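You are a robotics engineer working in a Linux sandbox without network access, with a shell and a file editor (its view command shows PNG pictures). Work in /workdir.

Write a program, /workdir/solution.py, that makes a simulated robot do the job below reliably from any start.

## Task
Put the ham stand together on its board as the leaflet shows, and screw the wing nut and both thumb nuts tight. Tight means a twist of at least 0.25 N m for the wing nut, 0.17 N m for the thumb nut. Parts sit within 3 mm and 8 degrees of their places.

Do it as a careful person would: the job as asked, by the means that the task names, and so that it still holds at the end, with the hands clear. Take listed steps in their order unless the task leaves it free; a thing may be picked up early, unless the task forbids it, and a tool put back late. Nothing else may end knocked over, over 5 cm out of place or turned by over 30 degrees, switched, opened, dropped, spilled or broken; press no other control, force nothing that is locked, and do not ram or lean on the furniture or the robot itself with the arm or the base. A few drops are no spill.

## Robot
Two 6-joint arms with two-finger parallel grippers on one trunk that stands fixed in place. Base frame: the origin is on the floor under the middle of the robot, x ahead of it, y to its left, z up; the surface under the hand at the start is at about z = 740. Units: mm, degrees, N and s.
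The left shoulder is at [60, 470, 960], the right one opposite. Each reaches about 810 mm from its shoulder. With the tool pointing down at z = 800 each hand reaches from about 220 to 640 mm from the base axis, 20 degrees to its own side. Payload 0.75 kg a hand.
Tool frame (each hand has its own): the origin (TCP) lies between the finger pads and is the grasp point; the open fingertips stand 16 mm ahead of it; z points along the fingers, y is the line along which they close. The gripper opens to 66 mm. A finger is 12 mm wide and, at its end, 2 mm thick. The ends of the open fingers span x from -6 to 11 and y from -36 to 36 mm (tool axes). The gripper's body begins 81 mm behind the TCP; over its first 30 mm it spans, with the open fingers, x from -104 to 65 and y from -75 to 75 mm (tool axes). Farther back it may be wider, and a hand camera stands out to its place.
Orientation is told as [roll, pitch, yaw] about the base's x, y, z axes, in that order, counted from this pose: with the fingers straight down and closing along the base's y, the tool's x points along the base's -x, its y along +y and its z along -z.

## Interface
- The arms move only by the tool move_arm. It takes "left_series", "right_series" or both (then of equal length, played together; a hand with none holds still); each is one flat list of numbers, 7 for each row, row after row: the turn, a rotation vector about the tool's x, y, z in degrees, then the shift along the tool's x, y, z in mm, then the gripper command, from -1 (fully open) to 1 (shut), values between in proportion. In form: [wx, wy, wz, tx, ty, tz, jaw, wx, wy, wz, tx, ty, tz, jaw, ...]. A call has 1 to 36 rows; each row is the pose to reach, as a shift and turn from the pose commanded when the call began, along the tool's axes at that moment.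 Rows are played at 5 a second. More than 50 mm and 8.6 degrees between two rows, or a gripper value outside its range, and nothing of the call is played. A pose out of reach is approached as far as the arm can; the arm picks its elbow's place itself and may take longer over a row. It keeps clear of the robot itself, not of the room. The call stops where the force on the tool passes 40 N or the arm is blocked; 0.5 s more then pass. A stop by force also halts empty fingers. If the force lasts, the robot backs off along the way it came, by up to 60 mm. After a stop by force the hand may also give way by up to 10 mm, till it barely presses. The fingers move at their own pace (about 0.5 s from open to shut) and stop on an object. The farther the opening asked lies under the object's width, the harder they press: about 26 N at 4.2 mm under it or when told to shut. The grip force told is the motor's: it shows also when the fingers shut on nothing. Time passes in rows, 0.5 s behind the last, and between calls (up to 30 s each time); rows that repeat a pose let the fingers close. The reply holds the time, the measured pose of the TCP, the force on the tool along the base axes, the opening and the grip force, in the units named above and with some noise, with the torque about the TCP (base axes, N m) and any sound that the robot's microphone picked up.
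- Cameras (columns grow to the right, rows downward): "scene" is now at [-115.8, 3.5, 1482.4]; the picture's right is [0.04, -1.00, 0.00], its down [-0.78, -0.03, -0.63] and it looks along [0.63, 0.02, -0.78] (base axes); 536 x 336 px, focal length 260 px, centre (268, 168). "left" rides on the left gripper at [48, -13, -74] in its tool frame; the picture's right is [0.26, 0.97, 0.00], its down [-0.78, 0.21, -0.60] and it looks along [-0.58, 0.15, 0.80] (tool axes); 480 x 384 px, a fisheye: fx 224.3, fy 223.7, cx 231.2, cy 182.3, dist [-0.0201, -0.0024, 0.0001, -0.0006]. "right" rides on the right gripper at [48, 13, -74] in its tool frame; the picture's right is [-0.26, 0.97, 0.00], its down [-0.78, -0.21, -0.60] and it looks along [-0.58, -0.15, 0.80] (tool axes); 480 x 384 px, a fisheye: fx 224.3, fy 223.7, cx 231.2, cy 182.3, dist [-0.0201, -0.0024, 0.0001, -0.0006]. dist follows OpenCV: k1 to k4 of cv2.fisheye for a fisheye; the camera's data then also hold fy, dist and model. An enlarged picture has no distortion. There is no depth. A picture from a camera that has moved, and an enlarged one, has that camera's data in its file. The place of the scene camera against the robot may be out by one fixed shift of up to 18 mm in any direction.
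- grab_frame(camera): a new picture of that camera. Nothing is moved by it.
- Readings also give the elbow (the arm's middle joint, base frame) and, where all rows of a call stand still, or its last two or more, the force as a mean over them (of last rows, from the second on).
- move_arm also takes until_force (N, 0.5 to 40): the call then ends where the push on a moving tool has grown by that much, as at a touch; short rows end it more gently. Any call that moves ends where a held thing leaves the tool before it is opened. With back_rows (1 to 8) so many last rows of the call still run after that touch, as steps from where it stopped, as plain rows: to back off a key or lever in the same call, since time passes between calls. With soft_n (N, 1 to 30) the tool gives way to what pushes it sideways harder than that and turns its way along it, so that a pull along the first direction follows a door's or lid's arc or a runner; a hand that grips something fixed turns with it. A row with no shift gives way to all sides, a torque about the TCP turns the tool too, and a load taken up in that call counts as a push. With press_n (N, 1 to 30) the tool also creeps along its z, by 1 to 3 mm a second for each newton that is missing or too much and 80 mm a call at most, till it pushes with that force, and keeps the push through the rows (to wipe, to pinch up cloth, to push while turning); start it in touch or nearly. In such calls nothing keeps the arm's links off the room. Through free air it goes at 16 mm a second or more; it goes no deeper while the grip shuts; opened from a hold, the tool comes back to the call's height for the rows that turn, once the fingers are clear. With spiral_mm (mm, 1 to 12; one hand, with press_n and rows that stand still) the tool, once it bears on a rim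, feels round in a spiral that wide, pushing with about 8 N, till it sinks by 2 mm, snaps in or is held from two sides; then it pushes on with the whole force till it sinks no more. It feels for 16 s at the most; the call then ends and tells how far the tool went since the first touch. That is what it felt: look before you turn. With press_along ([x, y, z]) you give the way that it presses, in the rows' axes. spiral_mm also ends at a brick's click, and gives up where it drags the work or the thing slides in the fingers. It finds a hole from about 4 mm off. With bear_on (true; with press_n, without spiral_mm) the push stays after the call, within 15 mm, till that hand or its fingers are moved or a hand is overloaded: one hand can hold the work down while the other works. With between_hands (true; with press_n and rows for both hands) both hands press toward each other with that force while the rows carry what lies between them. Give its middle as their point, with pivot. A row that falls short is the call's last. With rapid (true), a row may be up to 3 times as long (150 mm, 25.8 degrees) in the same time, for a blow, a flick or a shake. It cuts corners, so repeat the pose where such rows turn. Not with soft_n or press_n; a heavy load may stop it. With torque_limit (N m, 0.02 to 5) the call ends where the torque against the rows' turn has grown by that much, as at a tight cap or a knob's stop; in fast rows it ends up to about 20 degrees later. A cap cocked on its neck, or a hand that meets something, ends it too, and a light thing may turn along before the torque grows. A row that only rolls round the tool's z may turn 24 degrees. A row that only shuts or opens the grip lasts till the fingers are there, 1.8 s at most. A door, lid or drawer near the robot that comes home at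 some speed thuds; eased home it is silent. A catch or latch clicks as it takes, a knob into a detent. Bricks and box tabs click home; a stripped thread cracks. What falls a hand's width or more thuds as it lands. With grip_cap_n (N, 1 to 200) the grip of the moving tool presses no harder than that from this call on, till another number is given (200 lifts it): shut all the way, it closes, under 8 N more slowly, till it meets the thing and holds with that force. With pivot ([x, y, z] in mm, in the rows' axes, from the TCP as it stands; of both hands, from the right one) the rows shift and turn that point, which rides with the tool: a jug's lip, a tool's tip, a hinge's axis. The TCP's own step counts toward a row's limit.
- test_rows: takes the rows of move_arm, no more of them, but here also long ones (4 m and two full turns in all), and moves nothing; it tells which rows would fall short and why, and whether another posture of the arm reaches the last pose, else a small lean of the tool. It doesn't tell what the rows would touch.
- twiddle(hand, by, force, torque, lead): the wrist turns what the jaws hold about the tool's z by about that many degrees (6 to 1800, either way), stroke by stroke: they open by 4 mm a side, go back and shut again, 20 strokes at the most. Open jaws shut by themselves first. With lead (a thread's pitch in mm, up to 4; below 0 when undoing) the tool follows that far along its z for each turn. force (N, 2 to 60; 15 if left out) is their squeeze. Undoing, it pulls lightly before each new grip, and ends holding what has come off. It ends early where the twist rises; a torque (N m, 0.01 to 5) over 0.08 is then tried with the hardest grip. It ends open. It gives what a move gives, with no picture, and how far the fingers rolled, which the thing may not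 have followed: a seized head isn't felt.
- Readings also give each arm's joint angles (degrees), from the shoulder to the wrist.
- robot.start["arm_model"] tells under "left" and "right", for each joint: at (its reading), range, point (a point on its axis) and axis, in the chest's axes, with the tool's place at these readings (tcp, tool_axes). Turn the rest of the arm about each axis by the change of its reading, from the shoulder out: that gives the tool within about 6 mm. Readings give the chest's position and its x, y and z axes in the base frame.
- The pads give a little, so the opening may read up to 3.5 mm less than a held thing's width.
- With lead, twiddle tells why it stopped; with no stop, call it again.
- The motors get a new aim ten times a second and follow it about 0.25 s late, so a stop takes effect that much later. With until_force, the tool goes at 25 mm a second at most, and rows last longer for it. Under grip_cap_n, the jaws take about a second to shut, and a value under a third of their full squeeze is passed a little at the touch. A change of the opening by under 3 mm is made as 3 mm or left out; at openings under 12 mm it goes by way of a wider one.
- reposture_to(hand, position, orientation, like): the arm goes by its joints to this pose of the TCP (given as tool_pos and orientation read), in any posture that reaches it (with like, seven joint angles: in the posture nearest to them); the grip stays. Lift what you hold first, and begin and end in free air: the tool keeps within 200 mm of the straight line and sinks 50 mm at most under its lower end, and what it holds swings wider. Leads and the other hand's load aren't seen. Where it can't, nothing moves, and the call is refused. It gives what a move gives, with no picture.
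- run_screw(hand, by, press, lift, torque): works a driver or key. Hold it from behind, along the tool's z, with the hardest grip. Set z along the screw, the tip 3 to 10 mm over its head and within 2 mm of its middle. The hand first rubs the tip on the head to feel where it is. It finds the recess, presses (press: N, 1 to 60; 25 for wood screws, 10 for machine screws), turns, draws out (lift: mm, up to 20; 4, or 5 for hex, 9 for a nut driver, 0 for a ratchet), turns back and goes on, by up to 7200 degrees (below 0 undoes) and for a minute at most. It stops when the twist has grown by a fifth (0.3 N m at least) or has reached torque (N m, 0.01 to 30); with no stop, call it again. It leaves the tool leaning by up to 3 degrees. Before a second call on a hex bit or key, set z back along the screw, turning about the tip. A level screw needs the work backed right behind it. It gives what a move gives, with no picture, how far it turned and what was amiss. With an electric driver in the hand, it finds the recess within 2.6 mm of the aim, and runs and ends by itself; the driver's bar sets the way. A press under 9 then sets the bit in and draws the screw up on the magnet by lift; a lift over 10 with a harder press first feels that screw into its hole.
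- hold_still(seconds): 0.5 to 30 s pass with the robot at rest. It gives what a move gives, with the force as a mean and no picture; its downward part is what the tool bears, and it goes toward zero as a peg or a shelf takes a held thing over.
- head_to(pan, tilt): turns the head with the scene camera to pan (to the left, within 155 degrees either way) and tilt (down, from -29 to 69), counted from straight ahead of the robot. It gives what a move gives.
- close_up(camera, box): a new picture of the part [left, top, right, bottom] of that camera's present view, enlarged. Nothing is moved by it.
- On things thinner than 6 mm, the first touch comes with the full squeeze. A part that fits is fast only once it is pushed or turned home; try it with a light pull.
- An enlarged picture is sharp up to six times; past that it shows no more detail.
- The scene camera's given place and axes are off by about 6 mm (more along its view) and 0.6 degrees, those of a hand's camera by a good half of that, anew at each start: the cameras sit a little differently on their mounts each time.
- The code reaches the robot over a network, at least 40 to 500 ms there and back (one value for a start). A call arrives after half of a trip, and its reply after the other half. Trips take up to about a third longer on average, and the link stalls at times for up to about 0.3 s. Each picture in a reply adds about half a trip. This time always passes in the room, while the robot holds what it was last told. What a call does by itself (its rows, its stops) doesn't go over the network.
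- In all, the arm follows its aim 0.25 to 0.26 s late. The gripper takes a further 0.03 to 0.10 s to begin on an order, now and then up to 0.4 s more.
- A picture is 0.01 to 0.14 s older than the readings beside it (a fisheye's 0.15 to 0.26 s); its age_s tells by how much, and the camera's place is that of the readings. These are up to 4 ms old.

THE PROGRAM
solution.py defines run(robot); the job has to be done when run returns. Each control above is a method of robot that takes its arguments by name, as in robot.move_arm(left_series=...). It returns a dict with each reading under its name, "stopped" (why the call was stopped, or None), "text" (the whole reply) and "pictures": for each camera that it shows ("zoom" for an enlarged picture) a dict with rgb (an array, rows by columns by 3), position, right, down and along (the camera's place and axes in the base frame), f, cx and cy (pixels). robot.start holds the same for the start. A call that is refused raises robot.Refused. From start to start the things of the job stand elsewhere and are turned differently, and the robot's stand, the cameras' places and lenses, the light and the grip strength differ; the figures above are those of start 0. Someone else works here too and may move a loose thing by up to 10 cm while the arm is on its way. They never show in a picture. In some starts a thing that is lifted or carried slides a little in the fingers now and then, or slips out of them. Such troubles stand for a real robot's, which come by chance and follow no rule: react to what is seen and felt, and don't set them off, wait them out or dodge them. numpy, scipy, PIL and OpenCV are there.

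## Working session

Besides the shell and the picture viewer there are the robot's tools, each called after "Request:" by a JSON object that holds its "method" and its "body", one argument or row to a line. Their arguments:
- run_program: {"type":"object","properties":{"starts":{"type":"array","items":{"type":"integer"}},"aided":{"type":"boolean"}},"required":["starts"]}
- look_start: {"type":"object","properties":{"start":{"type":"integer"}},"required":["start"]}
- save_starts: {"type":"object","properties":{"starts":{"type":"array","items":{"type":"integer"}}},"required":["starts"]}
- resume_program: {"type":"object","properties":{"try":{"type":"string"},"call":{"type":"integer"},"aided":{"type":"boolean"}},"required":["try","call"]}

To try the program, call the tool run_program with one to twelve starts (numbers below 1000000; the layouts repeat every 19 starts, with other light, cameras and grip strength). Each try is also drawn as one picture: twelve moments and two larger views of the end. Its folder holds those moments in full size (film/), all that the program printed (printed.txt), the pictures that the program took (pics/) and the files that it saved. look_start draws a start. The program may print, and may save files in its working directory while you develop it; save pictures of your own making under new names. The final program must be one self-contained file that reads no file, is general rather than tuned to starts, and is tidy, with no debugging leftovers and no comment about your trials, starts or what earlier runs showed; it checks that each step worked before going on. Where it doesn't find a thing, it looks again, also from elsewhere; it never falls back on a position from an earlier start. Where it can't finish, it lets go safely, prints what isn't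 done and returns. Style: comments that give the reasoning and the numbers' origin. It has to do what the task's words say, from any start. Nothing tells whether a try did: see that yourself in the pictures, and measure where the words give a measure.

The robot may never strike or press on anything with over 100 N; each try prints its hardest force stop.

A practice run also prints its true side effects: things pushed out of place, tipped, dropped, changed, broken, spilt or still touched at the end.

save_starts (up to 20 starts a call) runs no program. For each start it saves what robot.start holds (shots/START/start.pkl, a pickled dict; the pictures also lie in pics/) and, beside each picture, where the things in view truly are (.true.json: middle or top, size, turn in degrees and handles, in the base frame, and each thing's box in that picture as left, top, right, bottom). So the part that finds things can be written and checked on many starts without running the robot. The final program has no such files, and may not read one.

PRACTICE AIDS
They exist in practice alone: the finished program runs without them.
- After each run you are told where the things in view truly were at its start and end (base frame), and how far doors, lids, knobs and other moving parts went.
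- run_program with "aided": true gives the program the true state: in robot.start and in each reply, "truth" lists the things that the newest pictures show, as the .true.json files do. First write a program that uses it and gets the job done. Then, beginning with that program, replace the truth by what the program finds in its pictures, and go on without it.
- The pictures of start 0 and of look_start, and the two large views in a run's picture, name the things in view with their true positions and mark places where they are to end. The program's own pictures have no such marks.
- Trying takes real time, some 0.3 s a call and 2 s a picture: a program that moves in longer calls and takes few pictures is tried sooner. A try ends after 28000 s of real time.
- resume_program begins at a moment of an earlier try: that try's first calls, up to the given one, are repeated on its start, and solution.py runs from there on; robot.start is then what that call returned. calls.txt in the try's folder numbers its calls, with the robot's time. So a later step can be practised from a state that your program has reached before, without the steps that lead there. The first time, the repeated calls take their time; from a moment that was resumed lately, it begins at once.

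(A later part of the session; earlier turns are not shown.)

```bash
cd /workdir; md5sum solution.py solution_v11.py; wc -l solution.py; ls runs | tail -3; free -m
```

```text
6e3e3035955ce50c1cb5acc17ff833af  solution.py
6e3e3035955ce50c1cb5acc17ff833af  solution_v11.py
2576 solution.py
043_start150
043_start166
043_start185
               total        used        free      shared  buff/cache   available
Mem:            3984         406        3317          13         556        3578
Swap:              0           0           0
```

Request:
{"method": "run_program", "body": {
  "starts": [158,159,160,161,162,163,164,165,167,168]
}}

```text
start 158: the program ran to its end; ended at 1711 s after 862 calls; force stops 0; side effects: none; picture: runs/044_start158/film.png
truly, at the start (base frame, mm): ham stand board middle [415.0, 85.0, 844.0], turned -94.0 degrees; hip cradle middle [388.0, -338.0, 765.0], turned -91.0 degrees; drip dish middle [401.0, 390.0, 756.0], turned -88.0 degrees; dark upright middle [369.0, 538.0, 822.0], turned 46.0 degrees; stand arm middle [303.0, 471.0, 756.0], turned -88.0 degrees; hoof yoke middle [380.0, -213.0, 800.0], turned -91.0 degrees; clamp bar middle [499.0, -215.0, 746.0], turned -101.0 degrees; wing nut middle [385.0, 473.0, 756.0], turned 18.0 degrees; thumb nut middle [291.0, -322.0, 752.0], turned -91.0 degrees; thumb nut middle [274.0, -373.0, 752.0], turned -64.0 degrees; upright tray middle [354.0, 463.0, 746.0], turned -88.0 degrees; yoke tray middle [354.0, -288.0, 753.0], turned -91.0 degrees; ham stand leaflet middle [626.0, 88.0, 873.0], turned -87.0 degrees; yellow t-shirt middle [641.0, 568.0, 777.0], its own corners (two of the hem, then the upper outer ends) [[638.0, 572.0, 769.0], [647.0, 563.0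, 746.0], [663.0, 637.0, 746.0], [652.0, 488.0, 766.0]], the middle of its top edge [703.0, 572.0, 750.0], 21% lying open; white wash basket middle [648.0, 575.0, 780.0], turned 0.0 degrees
truly, at the end (base frame, mm): ham stand board middle [308.0, 73.0, 844.0], turned -89.0 degrees; hip cradle middle [310.0, -77.0, 789.0], turned 90.0 degrees; drip dish middle [310.0, 82.0, 780.0], turned 1.0 degrees; dark upright middle [307.0, 237.0, 846.0], turned -89.0 degrees; stand arm middle [307.0, 223.0, 920.0], turned -89.0 degrees; hoof yoke middle [308.0, 153.0, 964.0], turned -91.0 degrees; clamp bar middle [308.0, 153.0, 998.0], turned 0.0 degrees; wing nut middle [306.0, 238.0, 940.0], turned 52.0 degrees; thumb nut middle [344.0, 152.0, 1010.0], turned 78.0 degrees; thumb nut middle [272.0, 154.0, 1010.0], turned -64.0 degrees; upright tray middle [352.0, 461.0, 746.0], turned -87.0 degrees
truly, parts that move: right hall console drawer slides from 0 (shut) to 125 (open) mm: 0 at the start, 0 to 0 on the way, 0 at the end
The wing nut is down after 5.7 turns, and took a twist of 0.38 N m.
Trouble: the clamp bar is out of sight
The thumb nut is down after 5.8 turns, and took a twist of 0.26 N m.
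The thumb nut is down after 5.8 turns, and took a twist of 0.26 N m.
The ham stand is put together and its nuts are tight.

start 159: the program ran to its end; ended at 1658 s after 852 calls; force stops 0; side effects: none; picture: runs/044_start159/film.png
truly, at the start (base frame, mm): ham stand board middle [449.0, -13.0, 844.0], turned -115.0 degrees; hip cradle middle [513.0, -403.0, 765.0], turned 80.0 degrees; drip dish middle [486.0, 274.0, 756.0], turned 106.0 degrees; dark upright middle [518.0, 430.0, 822.0], turned -90.0 degrees; stand arm middle [418.0, 370.0, 756.0], turned -90.0 degrees; hoof yoke middle [508.0, -311.0, 800.0], turned -85.0 degrees; clamp bar middle [418.0, -344.0, 752.0], turned -85.0 degrees; wing nut middle [525.0, 334.0, 756.0], turned -5.0 degrees; thumb nut middle [325.0, -384.0, 746.0], turned -79.0 degrees; thumb nut middle [436.0, -483.0, 752.0], turned -85.0 degrees; yoke tray middle [490.0, -388.0, 753.0], turned -85.0 degrees
truly, at the end (base frame, mm): ham stand board middle [348.0, 15.0, 844.0], turned -90.0 degrees; hip cradle middle [347.0, -134.0, 789.0], turned -90.0 degrees; drip dish middle [349.0, 26.0, 780.0], turned -14.0 degrees; dark upright middle [349.0, 180.0, 846.0], turned 90.0 degrees; stand arm middle [349.0, 165.0, 920.0], turned -90.0 degrees; hoof yoke middle [349.0, 96.0, 964.0], turned -92.0 degrees; clamp bar middle [349.0, 96.0, 998.0], turned 178.0 degrees; wing nut middle [349.0, 180.0, 940.0], turned 50.0 degrees; thumb nut middle [313.0, 97.0, 1010.0], turned -68.0 degrees; thumb nut middle [385.0, 94.0, 1010.0], turned 46.0 degrees; bundle of envelopes middle [310.0, 850.0, 807.0], turned 80.0 degrees
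truly, parts that move: right hall console drawer slides from 0 (shut) to 125 (open) mm: 0 at the start, 0 to 0 on the way, 0 at the end
The wing nut is down after 5.7 turns, and took a twist of 0.38 N m.
The thumb nut is down after 5.6 turns, and took a twist of 0.26 N m.
Trouble: stopped in row 6 (left hand): the held thing left the tool; the commanded pose is now the measured one
The thumb nut is down after 5.6 turns, and took a twist of 0.26 N m.
The ham stand is put together and its nuts are tight.

start 160: the program ran to its end; ended at 2222 s after 978 calls; force stops 0; side effects: none; picture: runs/044_start160/film.png
truly, at the start (base frame, mm): ham stand board middle [458.0, 40.0, 844.0], turned -90.0 degrees; hip cradle middle [453.0, -380.0, 765.0], turned -90.0 degrees; drip dish middle [446.0, 327.0, 756.0], turned -102.0 degrees; dark upright middle [493.0, 419.0, 822.0], turned 85.0 degrees; stand arm middle [381.0, 440.0, 756.0], turned 71.0 degrees; hoof yoke middle [443.0, -255.0, 800.0], turned -90.0 degrees; clamp bar middle [309.0, -192.0, 746.0], turned -128.0 degrees; wing nut middle [524.0, 307.0, 750.0], turned 169.0 degrees; thumb nut middle [302.0, -338.0, 746.0], turned 19.0 degrees; thumb nut middle [325.0, -463.0, 746.0], turned 171.0 degrees; upright tray middle [418.0, 410.0, 746.0], turned -102.0 degrees; yoke tray middle [418.0, -330.0, 753.0], turned -90.0 degrees; ham stand leaflet middle [734.0, -40.0, 873.0], turned -101.0 degrees
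truly, at the end (base frame, mm): ham stand board middle [357.0, 35.0, 844.0], turned -81.0 degrees; hip cradle middle [380.0, -112.0, 789.0], turned 99.0 degrees; drip dish middle [356.0, 44.0, 780.0], turned 91.0 degrees; dark upright middle [333.0, 199.0, 846.0], turned -81.0 degrees; stand arm middle [335.0, 184.0, 920.0], turned -82.0 degrees; hoof yoke middle [346.0, 115.0, 964.0], turned -83.0 degrees; clamp bar middle [346.0, 115.0, 998.0], turned 8.0 degrees; wing nut middle [332.0, 198.0, 940.0], turned -131.0 degrees; thumb nut middle [382.0, 119.0, 1010.0], turned 46.0 degrees; thumb nut middle [310.0, 111.0, 1010.0], turned -139.0 degrees; upright tray middle [417.0, 411.0, 746.0], turned -102.0 degrees; bundle of envelopes middle [260.0, 900.0, 807.0], turned 80.0 degrees
truly, parts that move: right hall console drawer slides from 0 (shut) to 125 (open) mm: 0 at the start, 0 to 0 on the way, 0 at the end
Trouble: the cradle isn't in the hand as it should be
Trouble: stopped in row 1 (right hand): the held thing left the tool; the commanded pose is now the measured one
The wing nut is down after 5.8 turns, and took a twist of 0.38 N m.
Trouble: stopped in row 7 (left hand): the held thing left the tool; the commanded pose is now the measured one
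Trouble: stopped in row 7 (left hand): the held thing left the tool; the commanded pose is now the measured one
The thumb nut is down after 5.9 turns, and took a twist of 0.26 N m.
The thumb nut is down after 5.8 turns, and took a twist of 0.26 N m.
The ham stand is put together and its nuts are tight.

start 161: the program ran to its end; ended at 1710 s after 885 calls; force stops 0; side effects: none; picture: runs/044_start161/film.png
truly, at the start (base frame, mm): ham stand board middle [515.0, -20.0, 844.0], turned -93.0 degrees; hip cradle middle [502.0, -431.0, 765.0], turned -89.0 degrees; drip dish middle [513.0, 285.0, 756.0], turned -90.0 degrees; dark upright middle [518.0, 430.0, 822.0], turned -90.0 degrees; stand arm middle [418.0, 370.0, 756.0], turned -90.0 degrees; hoof yoke middle [490.0, -306.0, 800.0], turned -89.0 degrees; clamp bar middle [397.0, -333.0, 752.0], turned -89.0 degrees; wing nut middle [518.0, 355.0, 756.0], turned -90.0 degrees; thumb nut middle [320.0, -351.0, 746.0], turned 177.0 degrees; thumb nut middle [406.0, -472.0, 752.0], turned -89.0 degrees; yoke tray middle [466.0, -381.0, 753.0], turned -89.0 degrees; upright tray middle [468.0, 360.0, 746.0], turned -90.0 degrees
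truly, at the end (base frame, mm): ham stand board middle [351.0, 10.0, 844.0], turned -88.0 degrees; hip cradle middle [356.0, -139.0, 789.0], turned 92.0 degrees; drip dish middle [351.0, 19.0, 780.0], turned 122.0 degrees; dark upright middle [347.0, 175.0, 846.0], turned 92.0 degrees; stand arm middle [346.0, 159.0, 920.0], turned -89.0 degrees; hoof yoke middle [348.0, 90.0, 964.0], turned -90.0 degrees; clamp bar middle [348.0, 89.0, 998.0], turned -179.0 degrees; wing nut middle [346.0, 175.0, 940.0], turned -132.0 degrees; thumb nut middle [312.0, 89.0, 1010.0], turned -95.0 degrees; thumb nut middle [384.0, 90.0, 1010.0], turned -88.0 degrees; bundle of envelopes middle [310.0, 850.0, 807.0], turned 80.0 degrees
truly, parts that move: right hall console drawer slides from 0 (shut) to 125 (open) mm: 0 at the start, 0 to 0 on the way, 0 at the end
The wing nut is down after 5.7 turns, and took a twist of 0.38 N m.
Trouble: the thumb nut is out of sight
The thumb nut is down after 5.7 turns, and took a twist of 0.26 N m.
The thumb nut is down after 5.6 turns, and took a twist of 0.26 N m.
The ham stand is put together and its nuts are tight.

start 162: the program ran to its end; ended at 1756 s after 857 calls; force stops 0; side effects: none; picture: runs/044_start162/film.png
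truly, at the start (base frame, mm): ham stand board middle [455.0, -22.0, 844.0], turned -91.0 degrees; hip cradle middle [453.0, -430.0, 765.0], turned -90.0 degrees; drip dish middle [463.0, 285.0, 756.0], turned -90.0 degrees; dark upright middle [468.0, 430.0, 822.0], turned -90.0 degrees; stand arm middle [368.0, 370.0, 756.0], turned -90.0 degrees; hoof yoke middle [443.0, -305.0, 800.0], turned -90.0 degrees; clamp bar middle [274.0, -290.0, 746.0], turned 52.0 degrees; wing nut middle [426.0, 364.0, 756.0], turned -46.0 degrees; thumb nut middle [532.0, -428.0, 746.0], turned -129.0 degrees; thumb nut middle [374.0, -448.0, 752.0], turned -108.0 degrees; yoke tray middle [418.0, -380.0, 753.0], turned -90.0 degrees; upright tray middle [418.0, 360.0, 746.0], turned -90.0 degrees; ham stand leaflet middle [702.0, -17.0, 873.0], turned -96.0 degrees
truly, at the end (base frame, mm): ham stand board middle [313.0, 4.0, 844.0], turned -86.0 degrees; hip cradle middle [324.0, -146.0, 789.0], turned 94.0 degrees; drip dish middle [313.0, 12.0, 780.0], turned 124.0 degrees; dark upright middle [300.0, 169.0, 846.0], turned 95.0 degrees; stand arm middle [302.0, 153.0, 920.0], turned -85.0 degrees; hoof yoke middle [308.0, 84.0, 964.0], turned -88.0 degrees; clamp bar middle [308.0, 84.0, 998.0], turned 3.0 degrees; wing nut middle [301.0, 169.0, 940.0], turned 42.0 degrees; thumb nut middle [272.0, 82.0, 1010.0], turned -43.0 degrees; thumb nut middle [344.0, 85.0, 1010.0], turned -60.0 degrees; bundle of envelopes middle [260.0, 850.0, 807.0], turned 80.0 degrees; yoke tray middle [416.0, -380.0, 753.0], turned -89.0 degrees; upright tray middle [418.0, 360.0, 746.0], turned -90.0 degrees
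truly, parts that move: right hall console drawer slides from 0 (shut) to 125 (open) mm: 0 at the start, 0 to 0 on the way, 0 at the end
The wing nut is down after 5.7 turns, and took a twist of 0.38 N m.
The thumb nut is down after 5.8 turns, and took a twist of 0.26 N m.
The thumb nut is down after 5.9 turns, and took a twist of 0.26 N m.
The ham stand is put together and its nuts are tight.

start 163: the program ran to its end; ended at 1953 s after 901 calls; force stops 0; side effects: none; picture: runs/044_start163/film.png
truly, at the start (base frame, mm): ham stand board middle [459.0, -3.0, 844.0], turned -93.0 degrees; hip cradle middle [471.0, -415.0, 765.0], turned -127.0 degrees; drip dish middle [463.0, 285.0, 756.0], turned -90.0 degrees; dark upright middle [468.0, 430.0, 822.0], turned -90.0 degrees; stand arm middle [368.0, 370.0, 756.0], turned -90.0 degrees; hoof yoke middle [443.0, -305.0, 800.0], turned -90.0 degrees; clamp bar middle [362.0, -353.0, 752.0], turned -72.0 degrees; wing nut middle [410.0, 424.0, 756.0], turned 92.0 degrees; thumb nut middle [274.0, -258.0, 746.0], turned -158.0 degrees; thumb nut middle [356.0, -470.0, 752.0], turned -90.0 degrees; yoke tray middle [418.0, -380.0, 753.0], turned -90.0 degrees; upright tray middle [418.0, 360.0, 746.0], turned -90.0 degrees; ham stand leaflet middle [714.0, -15.0, 873.0], turned -90.0 degrees
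truly, at the end (base frame, mm): ham stand board middle [318.0, 16.0, 844.0], turned -92.0 degrees; hip cradle middle [312.0, -133.0, 789.0], turned -92.0 degrees; drip dish middle [319.0, 25.0, 780.0], turned 28.0 degrees; dark upright middle [325.0, 181.0, 846.0], turned 88.0 degrees; stand arm middle [325.0, 165.0, 920.0], turned -92.0 degrees; hoof yoke middle [323.0, 96.0, 964.0], turned 86.0 degrees; clamp bar middle [322.0, 95.0, 998.0], turned 177.0 degrees; wing nut middle [324.0, 181.0, 940.0], turned -132.0 degrees; thumb nut middle [287.0, 98.0, 1010.0], turned -37.0 degrees; thumb nut middle [359.0, 93.0, 1010.0], turned -47.0 degrees; bundle of envelopes middle [260.0, 850.0, 807.0], turned 80.0 degrees; yoke tray middle [417.0, -381.0, 753.0], turned -90.0 degrees; upright tray middle [418.0, 360.0, 746.0], turned -90.0 degrees
truly, parts that move: right hall console drawer slides from 0 (shut) to 125 (open) mm: 0 at the start, 0 to 0 on the way, 0 at the end
The wing nut is down after 5.8 turns, and took a twist of 0.38 N m.
Trouble: the thumb nut is out of sight
The thumb nut is down after 5.8 turns, and took a twist of 0.26 N m.
The thumb nut is down after 5.9 turns, and took a twist of 0.26 N m.
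The ham stand is put together and its nuts are tight.

start 164: the program ran to its end; ended at 1732 s after 853 calls; force stops 0; side effects: none; picture: runs/044_start164/film.png
truly, at the start (base frame, mm): ham stand board middle [416.0, 83.0, 844.0], turned -90.0 degrees; hip cradle middle [409.0, -306.0, 765.0], turned -139.0 degrees; drip dish middle [413.0, 385.0, 756.0], turned -90.0 degrees; dark upright middle [425.0, 519.0, 822.0], turned 3.0 degrees; stand arm middle [318.0, 470.0, 756.0], turned -90.0 degrees; hoof yoke middle [411.0, -214.0, 800.0], turned -95.0 degrees; clamp bar middle [239.0, -242.0, 746.0], turned -90.0 degrees; wing nut middle [482.0, 417.0, 752.0], turned -26.0 degrees; thumb nut middle [311.0, -246.0, 752.0], turned 169.0 degrees; thumb nut middle [310.0, -371.0, 752.0], turned -95.0 degrees; upright tray middle [368.0, 460.0, 746.0], turned -90.0 degrees; yoke tray middle [379.0, -287.0, 753.0], turned -95.0 degrees; ham stand leaflet middle [650.0, 87.0, 873.0], turned -97.0 degrees; yellow t-shirt middle [641.0, 568.0, 777.0], its own corners (two of the hem, then the upper outer ends) [[638.0, 572.0, 769.0], [647.0, 563.0, 746.0], [663.0, 637.0, 746.0], [652.0, 488.0, 766.0]], the middle of its top edge [703.0, 572.0, 750.0], 21% lying open; white wash basket middle [648.0, 575.0, 780.0], turned 0.0 degrees
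truly, at the end (base frame, mm): ham stand board middle [308.0, 76.0, 844.0], turned -89.0 degrees; hip cradle middle [310.0, -73.0, 789.0], turned 90.0 degrees; drip dish middle [308.0, 85.0, 780.0], turned -150.0 degrees; dark upright middle [306.0, 241.0, 846.0], turned -89.0 degrees; stand arm middle [307.0, 226.0, 920.0], turned -89.0 degrees; hoof yoke middle [308.0, 156.0, 964.0], turned -91.0 degrees; clamp bar middle [307.0, 157.0, 998.0], turned -1.0 degrees; wing nut middle [306.0, 241.0, 940.0], turned 52.0 degrees; thumb nut middle [344.0, 155.0, 1010.0], turned -139.0 degrees; thumb nut middle [272.0, 157.0, 1010.0], turned 148.0 degrees; upright tray middle [368.0, 460.0, 746.0], turned -90.0 degrees
The wing nut is down after 5.7 turns, and took a twist of 0.38 N m.
The thumb nut is down after 5.6 turns, and took a twist of 0.26 N m.
The thumb nut is down after 5.6 turns, and took a twist of 0.26 N m.
The ham stand is put together and its nuts are tight.

start 165: the program ran to its end; ended at 1647 s after 870 calls; force stops 0; side effects: none; picture: runs/044_start165/film.png
truly, at the start (base frame, mm): ham stand board middle [463.0, -48.0, 844.0], turned -90.0 degrees; hip cradle middle [466.0, -448.0, 765.0], turned 13.0 degrees; drip dish middle [463.0, 235.0, 756.0], turned -90.0 degrees; dark upright middle [468.0, 380.0, 822.0], turned -90.0 degrees; stand arm middle [375.0, 300.0, 756.0], turned 89.0 degrees; hoof yoke middle [449.0, -357.0, 800.0], turned -91.0 degrees; clamp bar middle [364.0, -427.0, 752.0], turned -63.0 degrees; wing nut middle [446.0, 291.0, 756.0], turned -165.0 degrees; thumb nut middle [275.0, -298.0, 746.0], turned 142.0 degrees; thumb nut middle [359.0, -520.0, 752.0], turned -91.0 degrees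; upright tray middle [418.0, 310.0, 746.0], turned -90.0 degrees; yoke tray middle [423.0, -431.0, 753.0], turned -91.0 degrees
truly, at the end (base frame, mm): ham stand board middle [288.0, -41.0, 844.0], turned -90.0 degrees; hip cradle middle [289.0, -191.0, 789.0], turned -90.0 degrees; drip dish middle [289.0, -33.0, 780.0], turned 121.0 degrees; dark upright middle [288.0, 124.0, 846.0], turned 90.0 degrees; stand arm middle [288.0, 108.0, 920.0], turned -90.0 degrees; hoof yoke middle [288.0, 38.0, 964.0], turned 88.0 degrees; clamp bar middle [288.0, 38.0, 998.0], turned -3.0 degrees; wing nut middle [288.0, 124.0, 940.0], turned -140.0 degrees; thumb nut middle [252.0, 39.0, 1010.0], turned 30.0 degrees; thumb nut middle [324.0, 37.0, 1010.0], turned 95.0 degrees; bundle of envelopes middle [260.0, 800.0, 807.0], turned 80.0 degrees; yoke tray middle [423.0, -432.0, 753.0], turned -91.0 degrees; snake plant middle [490.0, 830.0, 1050.0], turned 0.0 degrees; trinket dish middle [50.0, 820.0, 812.0], turned 0.0 degrees; right hall console drawer middle [346.0, 770.0, 712.0], slid to 0.0 (shut 0.0, open 125.0)
truly, parts that move: right hall console drawer slides from 0 (shut) to 125 (open) mm: 0 at the start, 0 to 0 on the way, 0 at the end
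The wing nut is down after 5.7 turns, and took a twist of 0.38 N m.
The thumb nut is down after 5.7 turns, and took a twist of 0.26 N m.
The thumb nut is down after 5.5 turns, and took a twist of 0.26 N m.
The ham stand is put together and its nuts are tight.

start 167: the program ran to its end; ended at 1981 s after 945 calls; force stops 0; side effects: none; picture: runs/044_start167/film.png
truly, at the start (base frame, mm): ham stand board middle [504.0, 35.0, 844.0], turned -95.0 degrees; hip cradle middle [515.0, -353.0, 765.0], turned -57.0 degrees; drip dish middle [504.0, 337.0, 756.0], turned -88.0 degrees; dark upright middle [504.0, 482.0, 822.0], turned -88.0 degrees; stand arm middle [406.0, 419.0, 756.0], turned -88.0 degrees; hoof yoke middle [493.0, -255.0, 800.0], turned -90.0 degrees; clamp bar middle [326.0, -335.0, 746.0], turned -77.0 degrees; wing nut middle [493.0, 409.0, 756.0], turned -34.0 degrees; thumb nut middle [388.0, -228.0, 752.0], turned -148.0 degrees; thumb nut middle [459.0, -464.0, 746.0], turned -175.0 degrees; upright tray middle [456.0, 411.0, 746.0], turned -88.0 degrees
truly, at the end (base frame, mm): ham stand board middle [361.0, 48.0, 844.0], turned -85.0 degrees; hip cradle middle [374.0, -102.0, 789.0], turned 95.0 degrees; drip dish middle [360.0, 57.0, 780.0], turned 36.0 degrees; dark upright middle [347.0, 212.0, 846.0], turned 94.0 degrees; stand arm middle [349.0, 197.0, 920.0], turned -85.0 degrees; hoof yoke middle [355.0, 128.0, 964.0], turned -87.0 degrees; clamp bar middle [355.0, 127.0, 998.0], turned -176.0 degrees; wing nut middle [347.0, 212.0, 940.0], turned 52.0 degrees; thumb nut middle [391.0, 130.0, 1010.0], turned -67.0 degrees; thumb nut middle [319.0, 125.0, 1010.0], turned 91.0 degrees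; upright tray middle [460.0, 411.0, 746.0], turned -88.0 degrees
truly, parts that move: right hall console drawer slides from 0 (shut) to 125 (open) mm: 0 at the start, 0 to 0 on the way, 0 at the end
The wing nut is down after 5.7 turns, and took a twist of 0.38 N m.
The thumb nut is down after 5.9 turns, and took a twist of 0.26 N m.
The thumb nut is down after 5.7 turns, and took a twist of 0.26 N m.
The ham stand is put together and its nuts are tight.

start 168: the program ran to its end; ended at 2071 s after 949 calls; force stops 0; side effects: none; picture: runs/044_start168/film.png
truly, at the start (base frame, mm): ham stand board middle [511.0, -7.0, 844.0], turned -87.0 degrees; hip cradle middle [501.0, -427.0, 765.0], turned -89.0 degrees; drip dish middle [500.0, 352.0, 756.0], turned -21.0 degrees; dark upright middle [518.0, 430.0, 822.0], turned -90.0 degrees; stand arm middle [418.0, 370.0, 756.0], turned -90.0 degrees; hoof yoke middle [490.0, -302.0, 800.0], turned -89.0 degrees; clamp bar middle [316.0, -266.0, 746.0], turned -108.0 degrees; wing nut middle [583.0, 388.0, 750.0], turned -84.0 degrees; thumb nut middle [527.0, -344.0, 752.0], turned -115.0 degrees; thumb nut middle [405.0, -469.0, 752.0], turned -89.0 degrees; upright tray middle [468.0, 360.0, 746.0], turned -90.0 degrees
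truly, at the end (base frame, mm): ham stand board middle [345.0, 12.0, 844.0], turned -91.0 degrees; hip cradle middle [344.0, -137.0, 789.0], turned 89.0 degrees; drip dish middle [347.0, 22.0, 780.0], turned -120.0 degrees; dark upright middle [348.0, 177.0, 846.0], turned 89.0 degrees; stand arm middle [348.0, 163.0, 920.0], turned -91.0 degrees; hoof yoke middle [347.0, 92.0, 964.0], turned -93.0 degrees; clamp bar middle [347.0, 92.0, 998.0], turned 177.0 degrees; wing nut middle [348.0, 177.0, 940.0], turned 51.0 degrees; thumb nut middle [311.0, 94.0, 1010.0], turned 1.0 degrees; thumb nut middle [383.0, 91.0, 1010.0], turned 6.0 degrees; bundle of envelopes middle [310.0, 850.0, 807.0], turned 80.0 degrees
truly, parts that move: right hall console drawer slides from 0 (shut) to 125 (open) mm: 0 at the start, 0 to 0 on the way, 0 at the end
Trouble: the clamp bar is out of sight
The wing nut is down after 5.7 turns, and took a twist of 0.38 N m.
The thumb nut is down after 5.6 turns, and took a twist of 0.26 N m.
The thumb nut is down after 5.5 turns, and took a twist of 0.26 N m.
The ham stand is put together and its nuts are tight.
```

View /workdir/runs/044_start160/film.png

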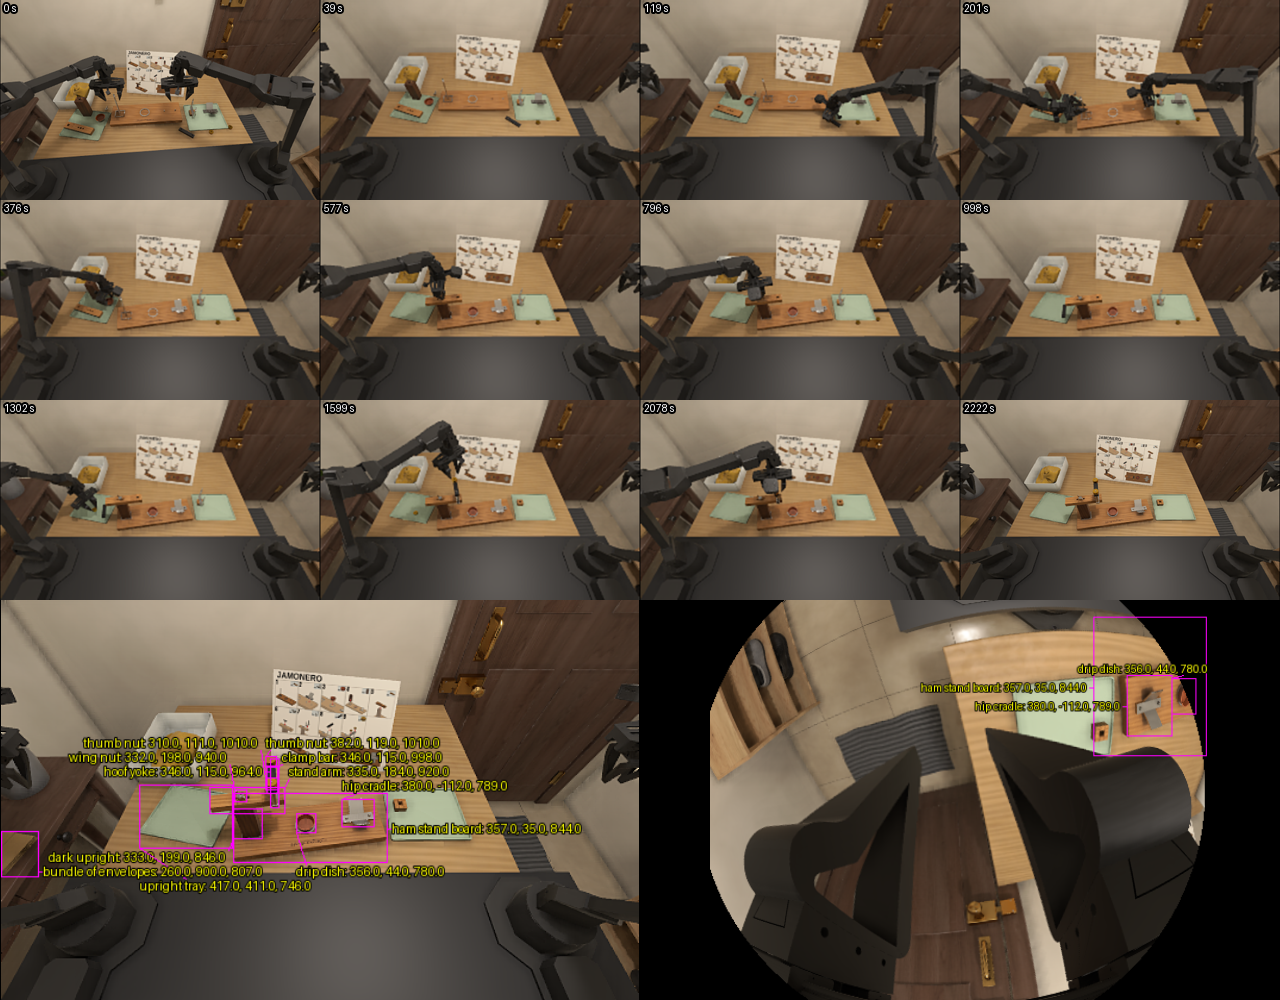

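```bash
cd /workdir; cat runs/044_start160/printed.txt; ls runs/044_start160 | head; md5sum solution.py; df -h /workdir | tail -1
```

```text
Trouble: the cradle isn't in the hand as it should be
Trouble: stopped in row 1 (right hand): the held thing left the tool; the commanded pose is now the measured one
The wing nut is down after 5.8 turns, and took a twist of 0.38 N m.
Trouble: stopped in row 7 (left hand): the held thing left the tool; the commanded pose is now the measured one
Trouble: stopped in row 7 (left hand): the held thing left the tool; the commanded pose is now the measured one
The thumb nut is down after 5.9 turns, and took a twist of 0.26 N m.
The thumb nut is down after 5.8 turns, and took a twist of 0.26 N m.
The ham stand is put together and its nuts are tight.
calls.txt
film
film.png
pics
printed.txt
solution.py
6e3e3035955ce50c1cb5acc17ff833af  solution.py
/dev/vda        252G   19G   63G  23% /
```

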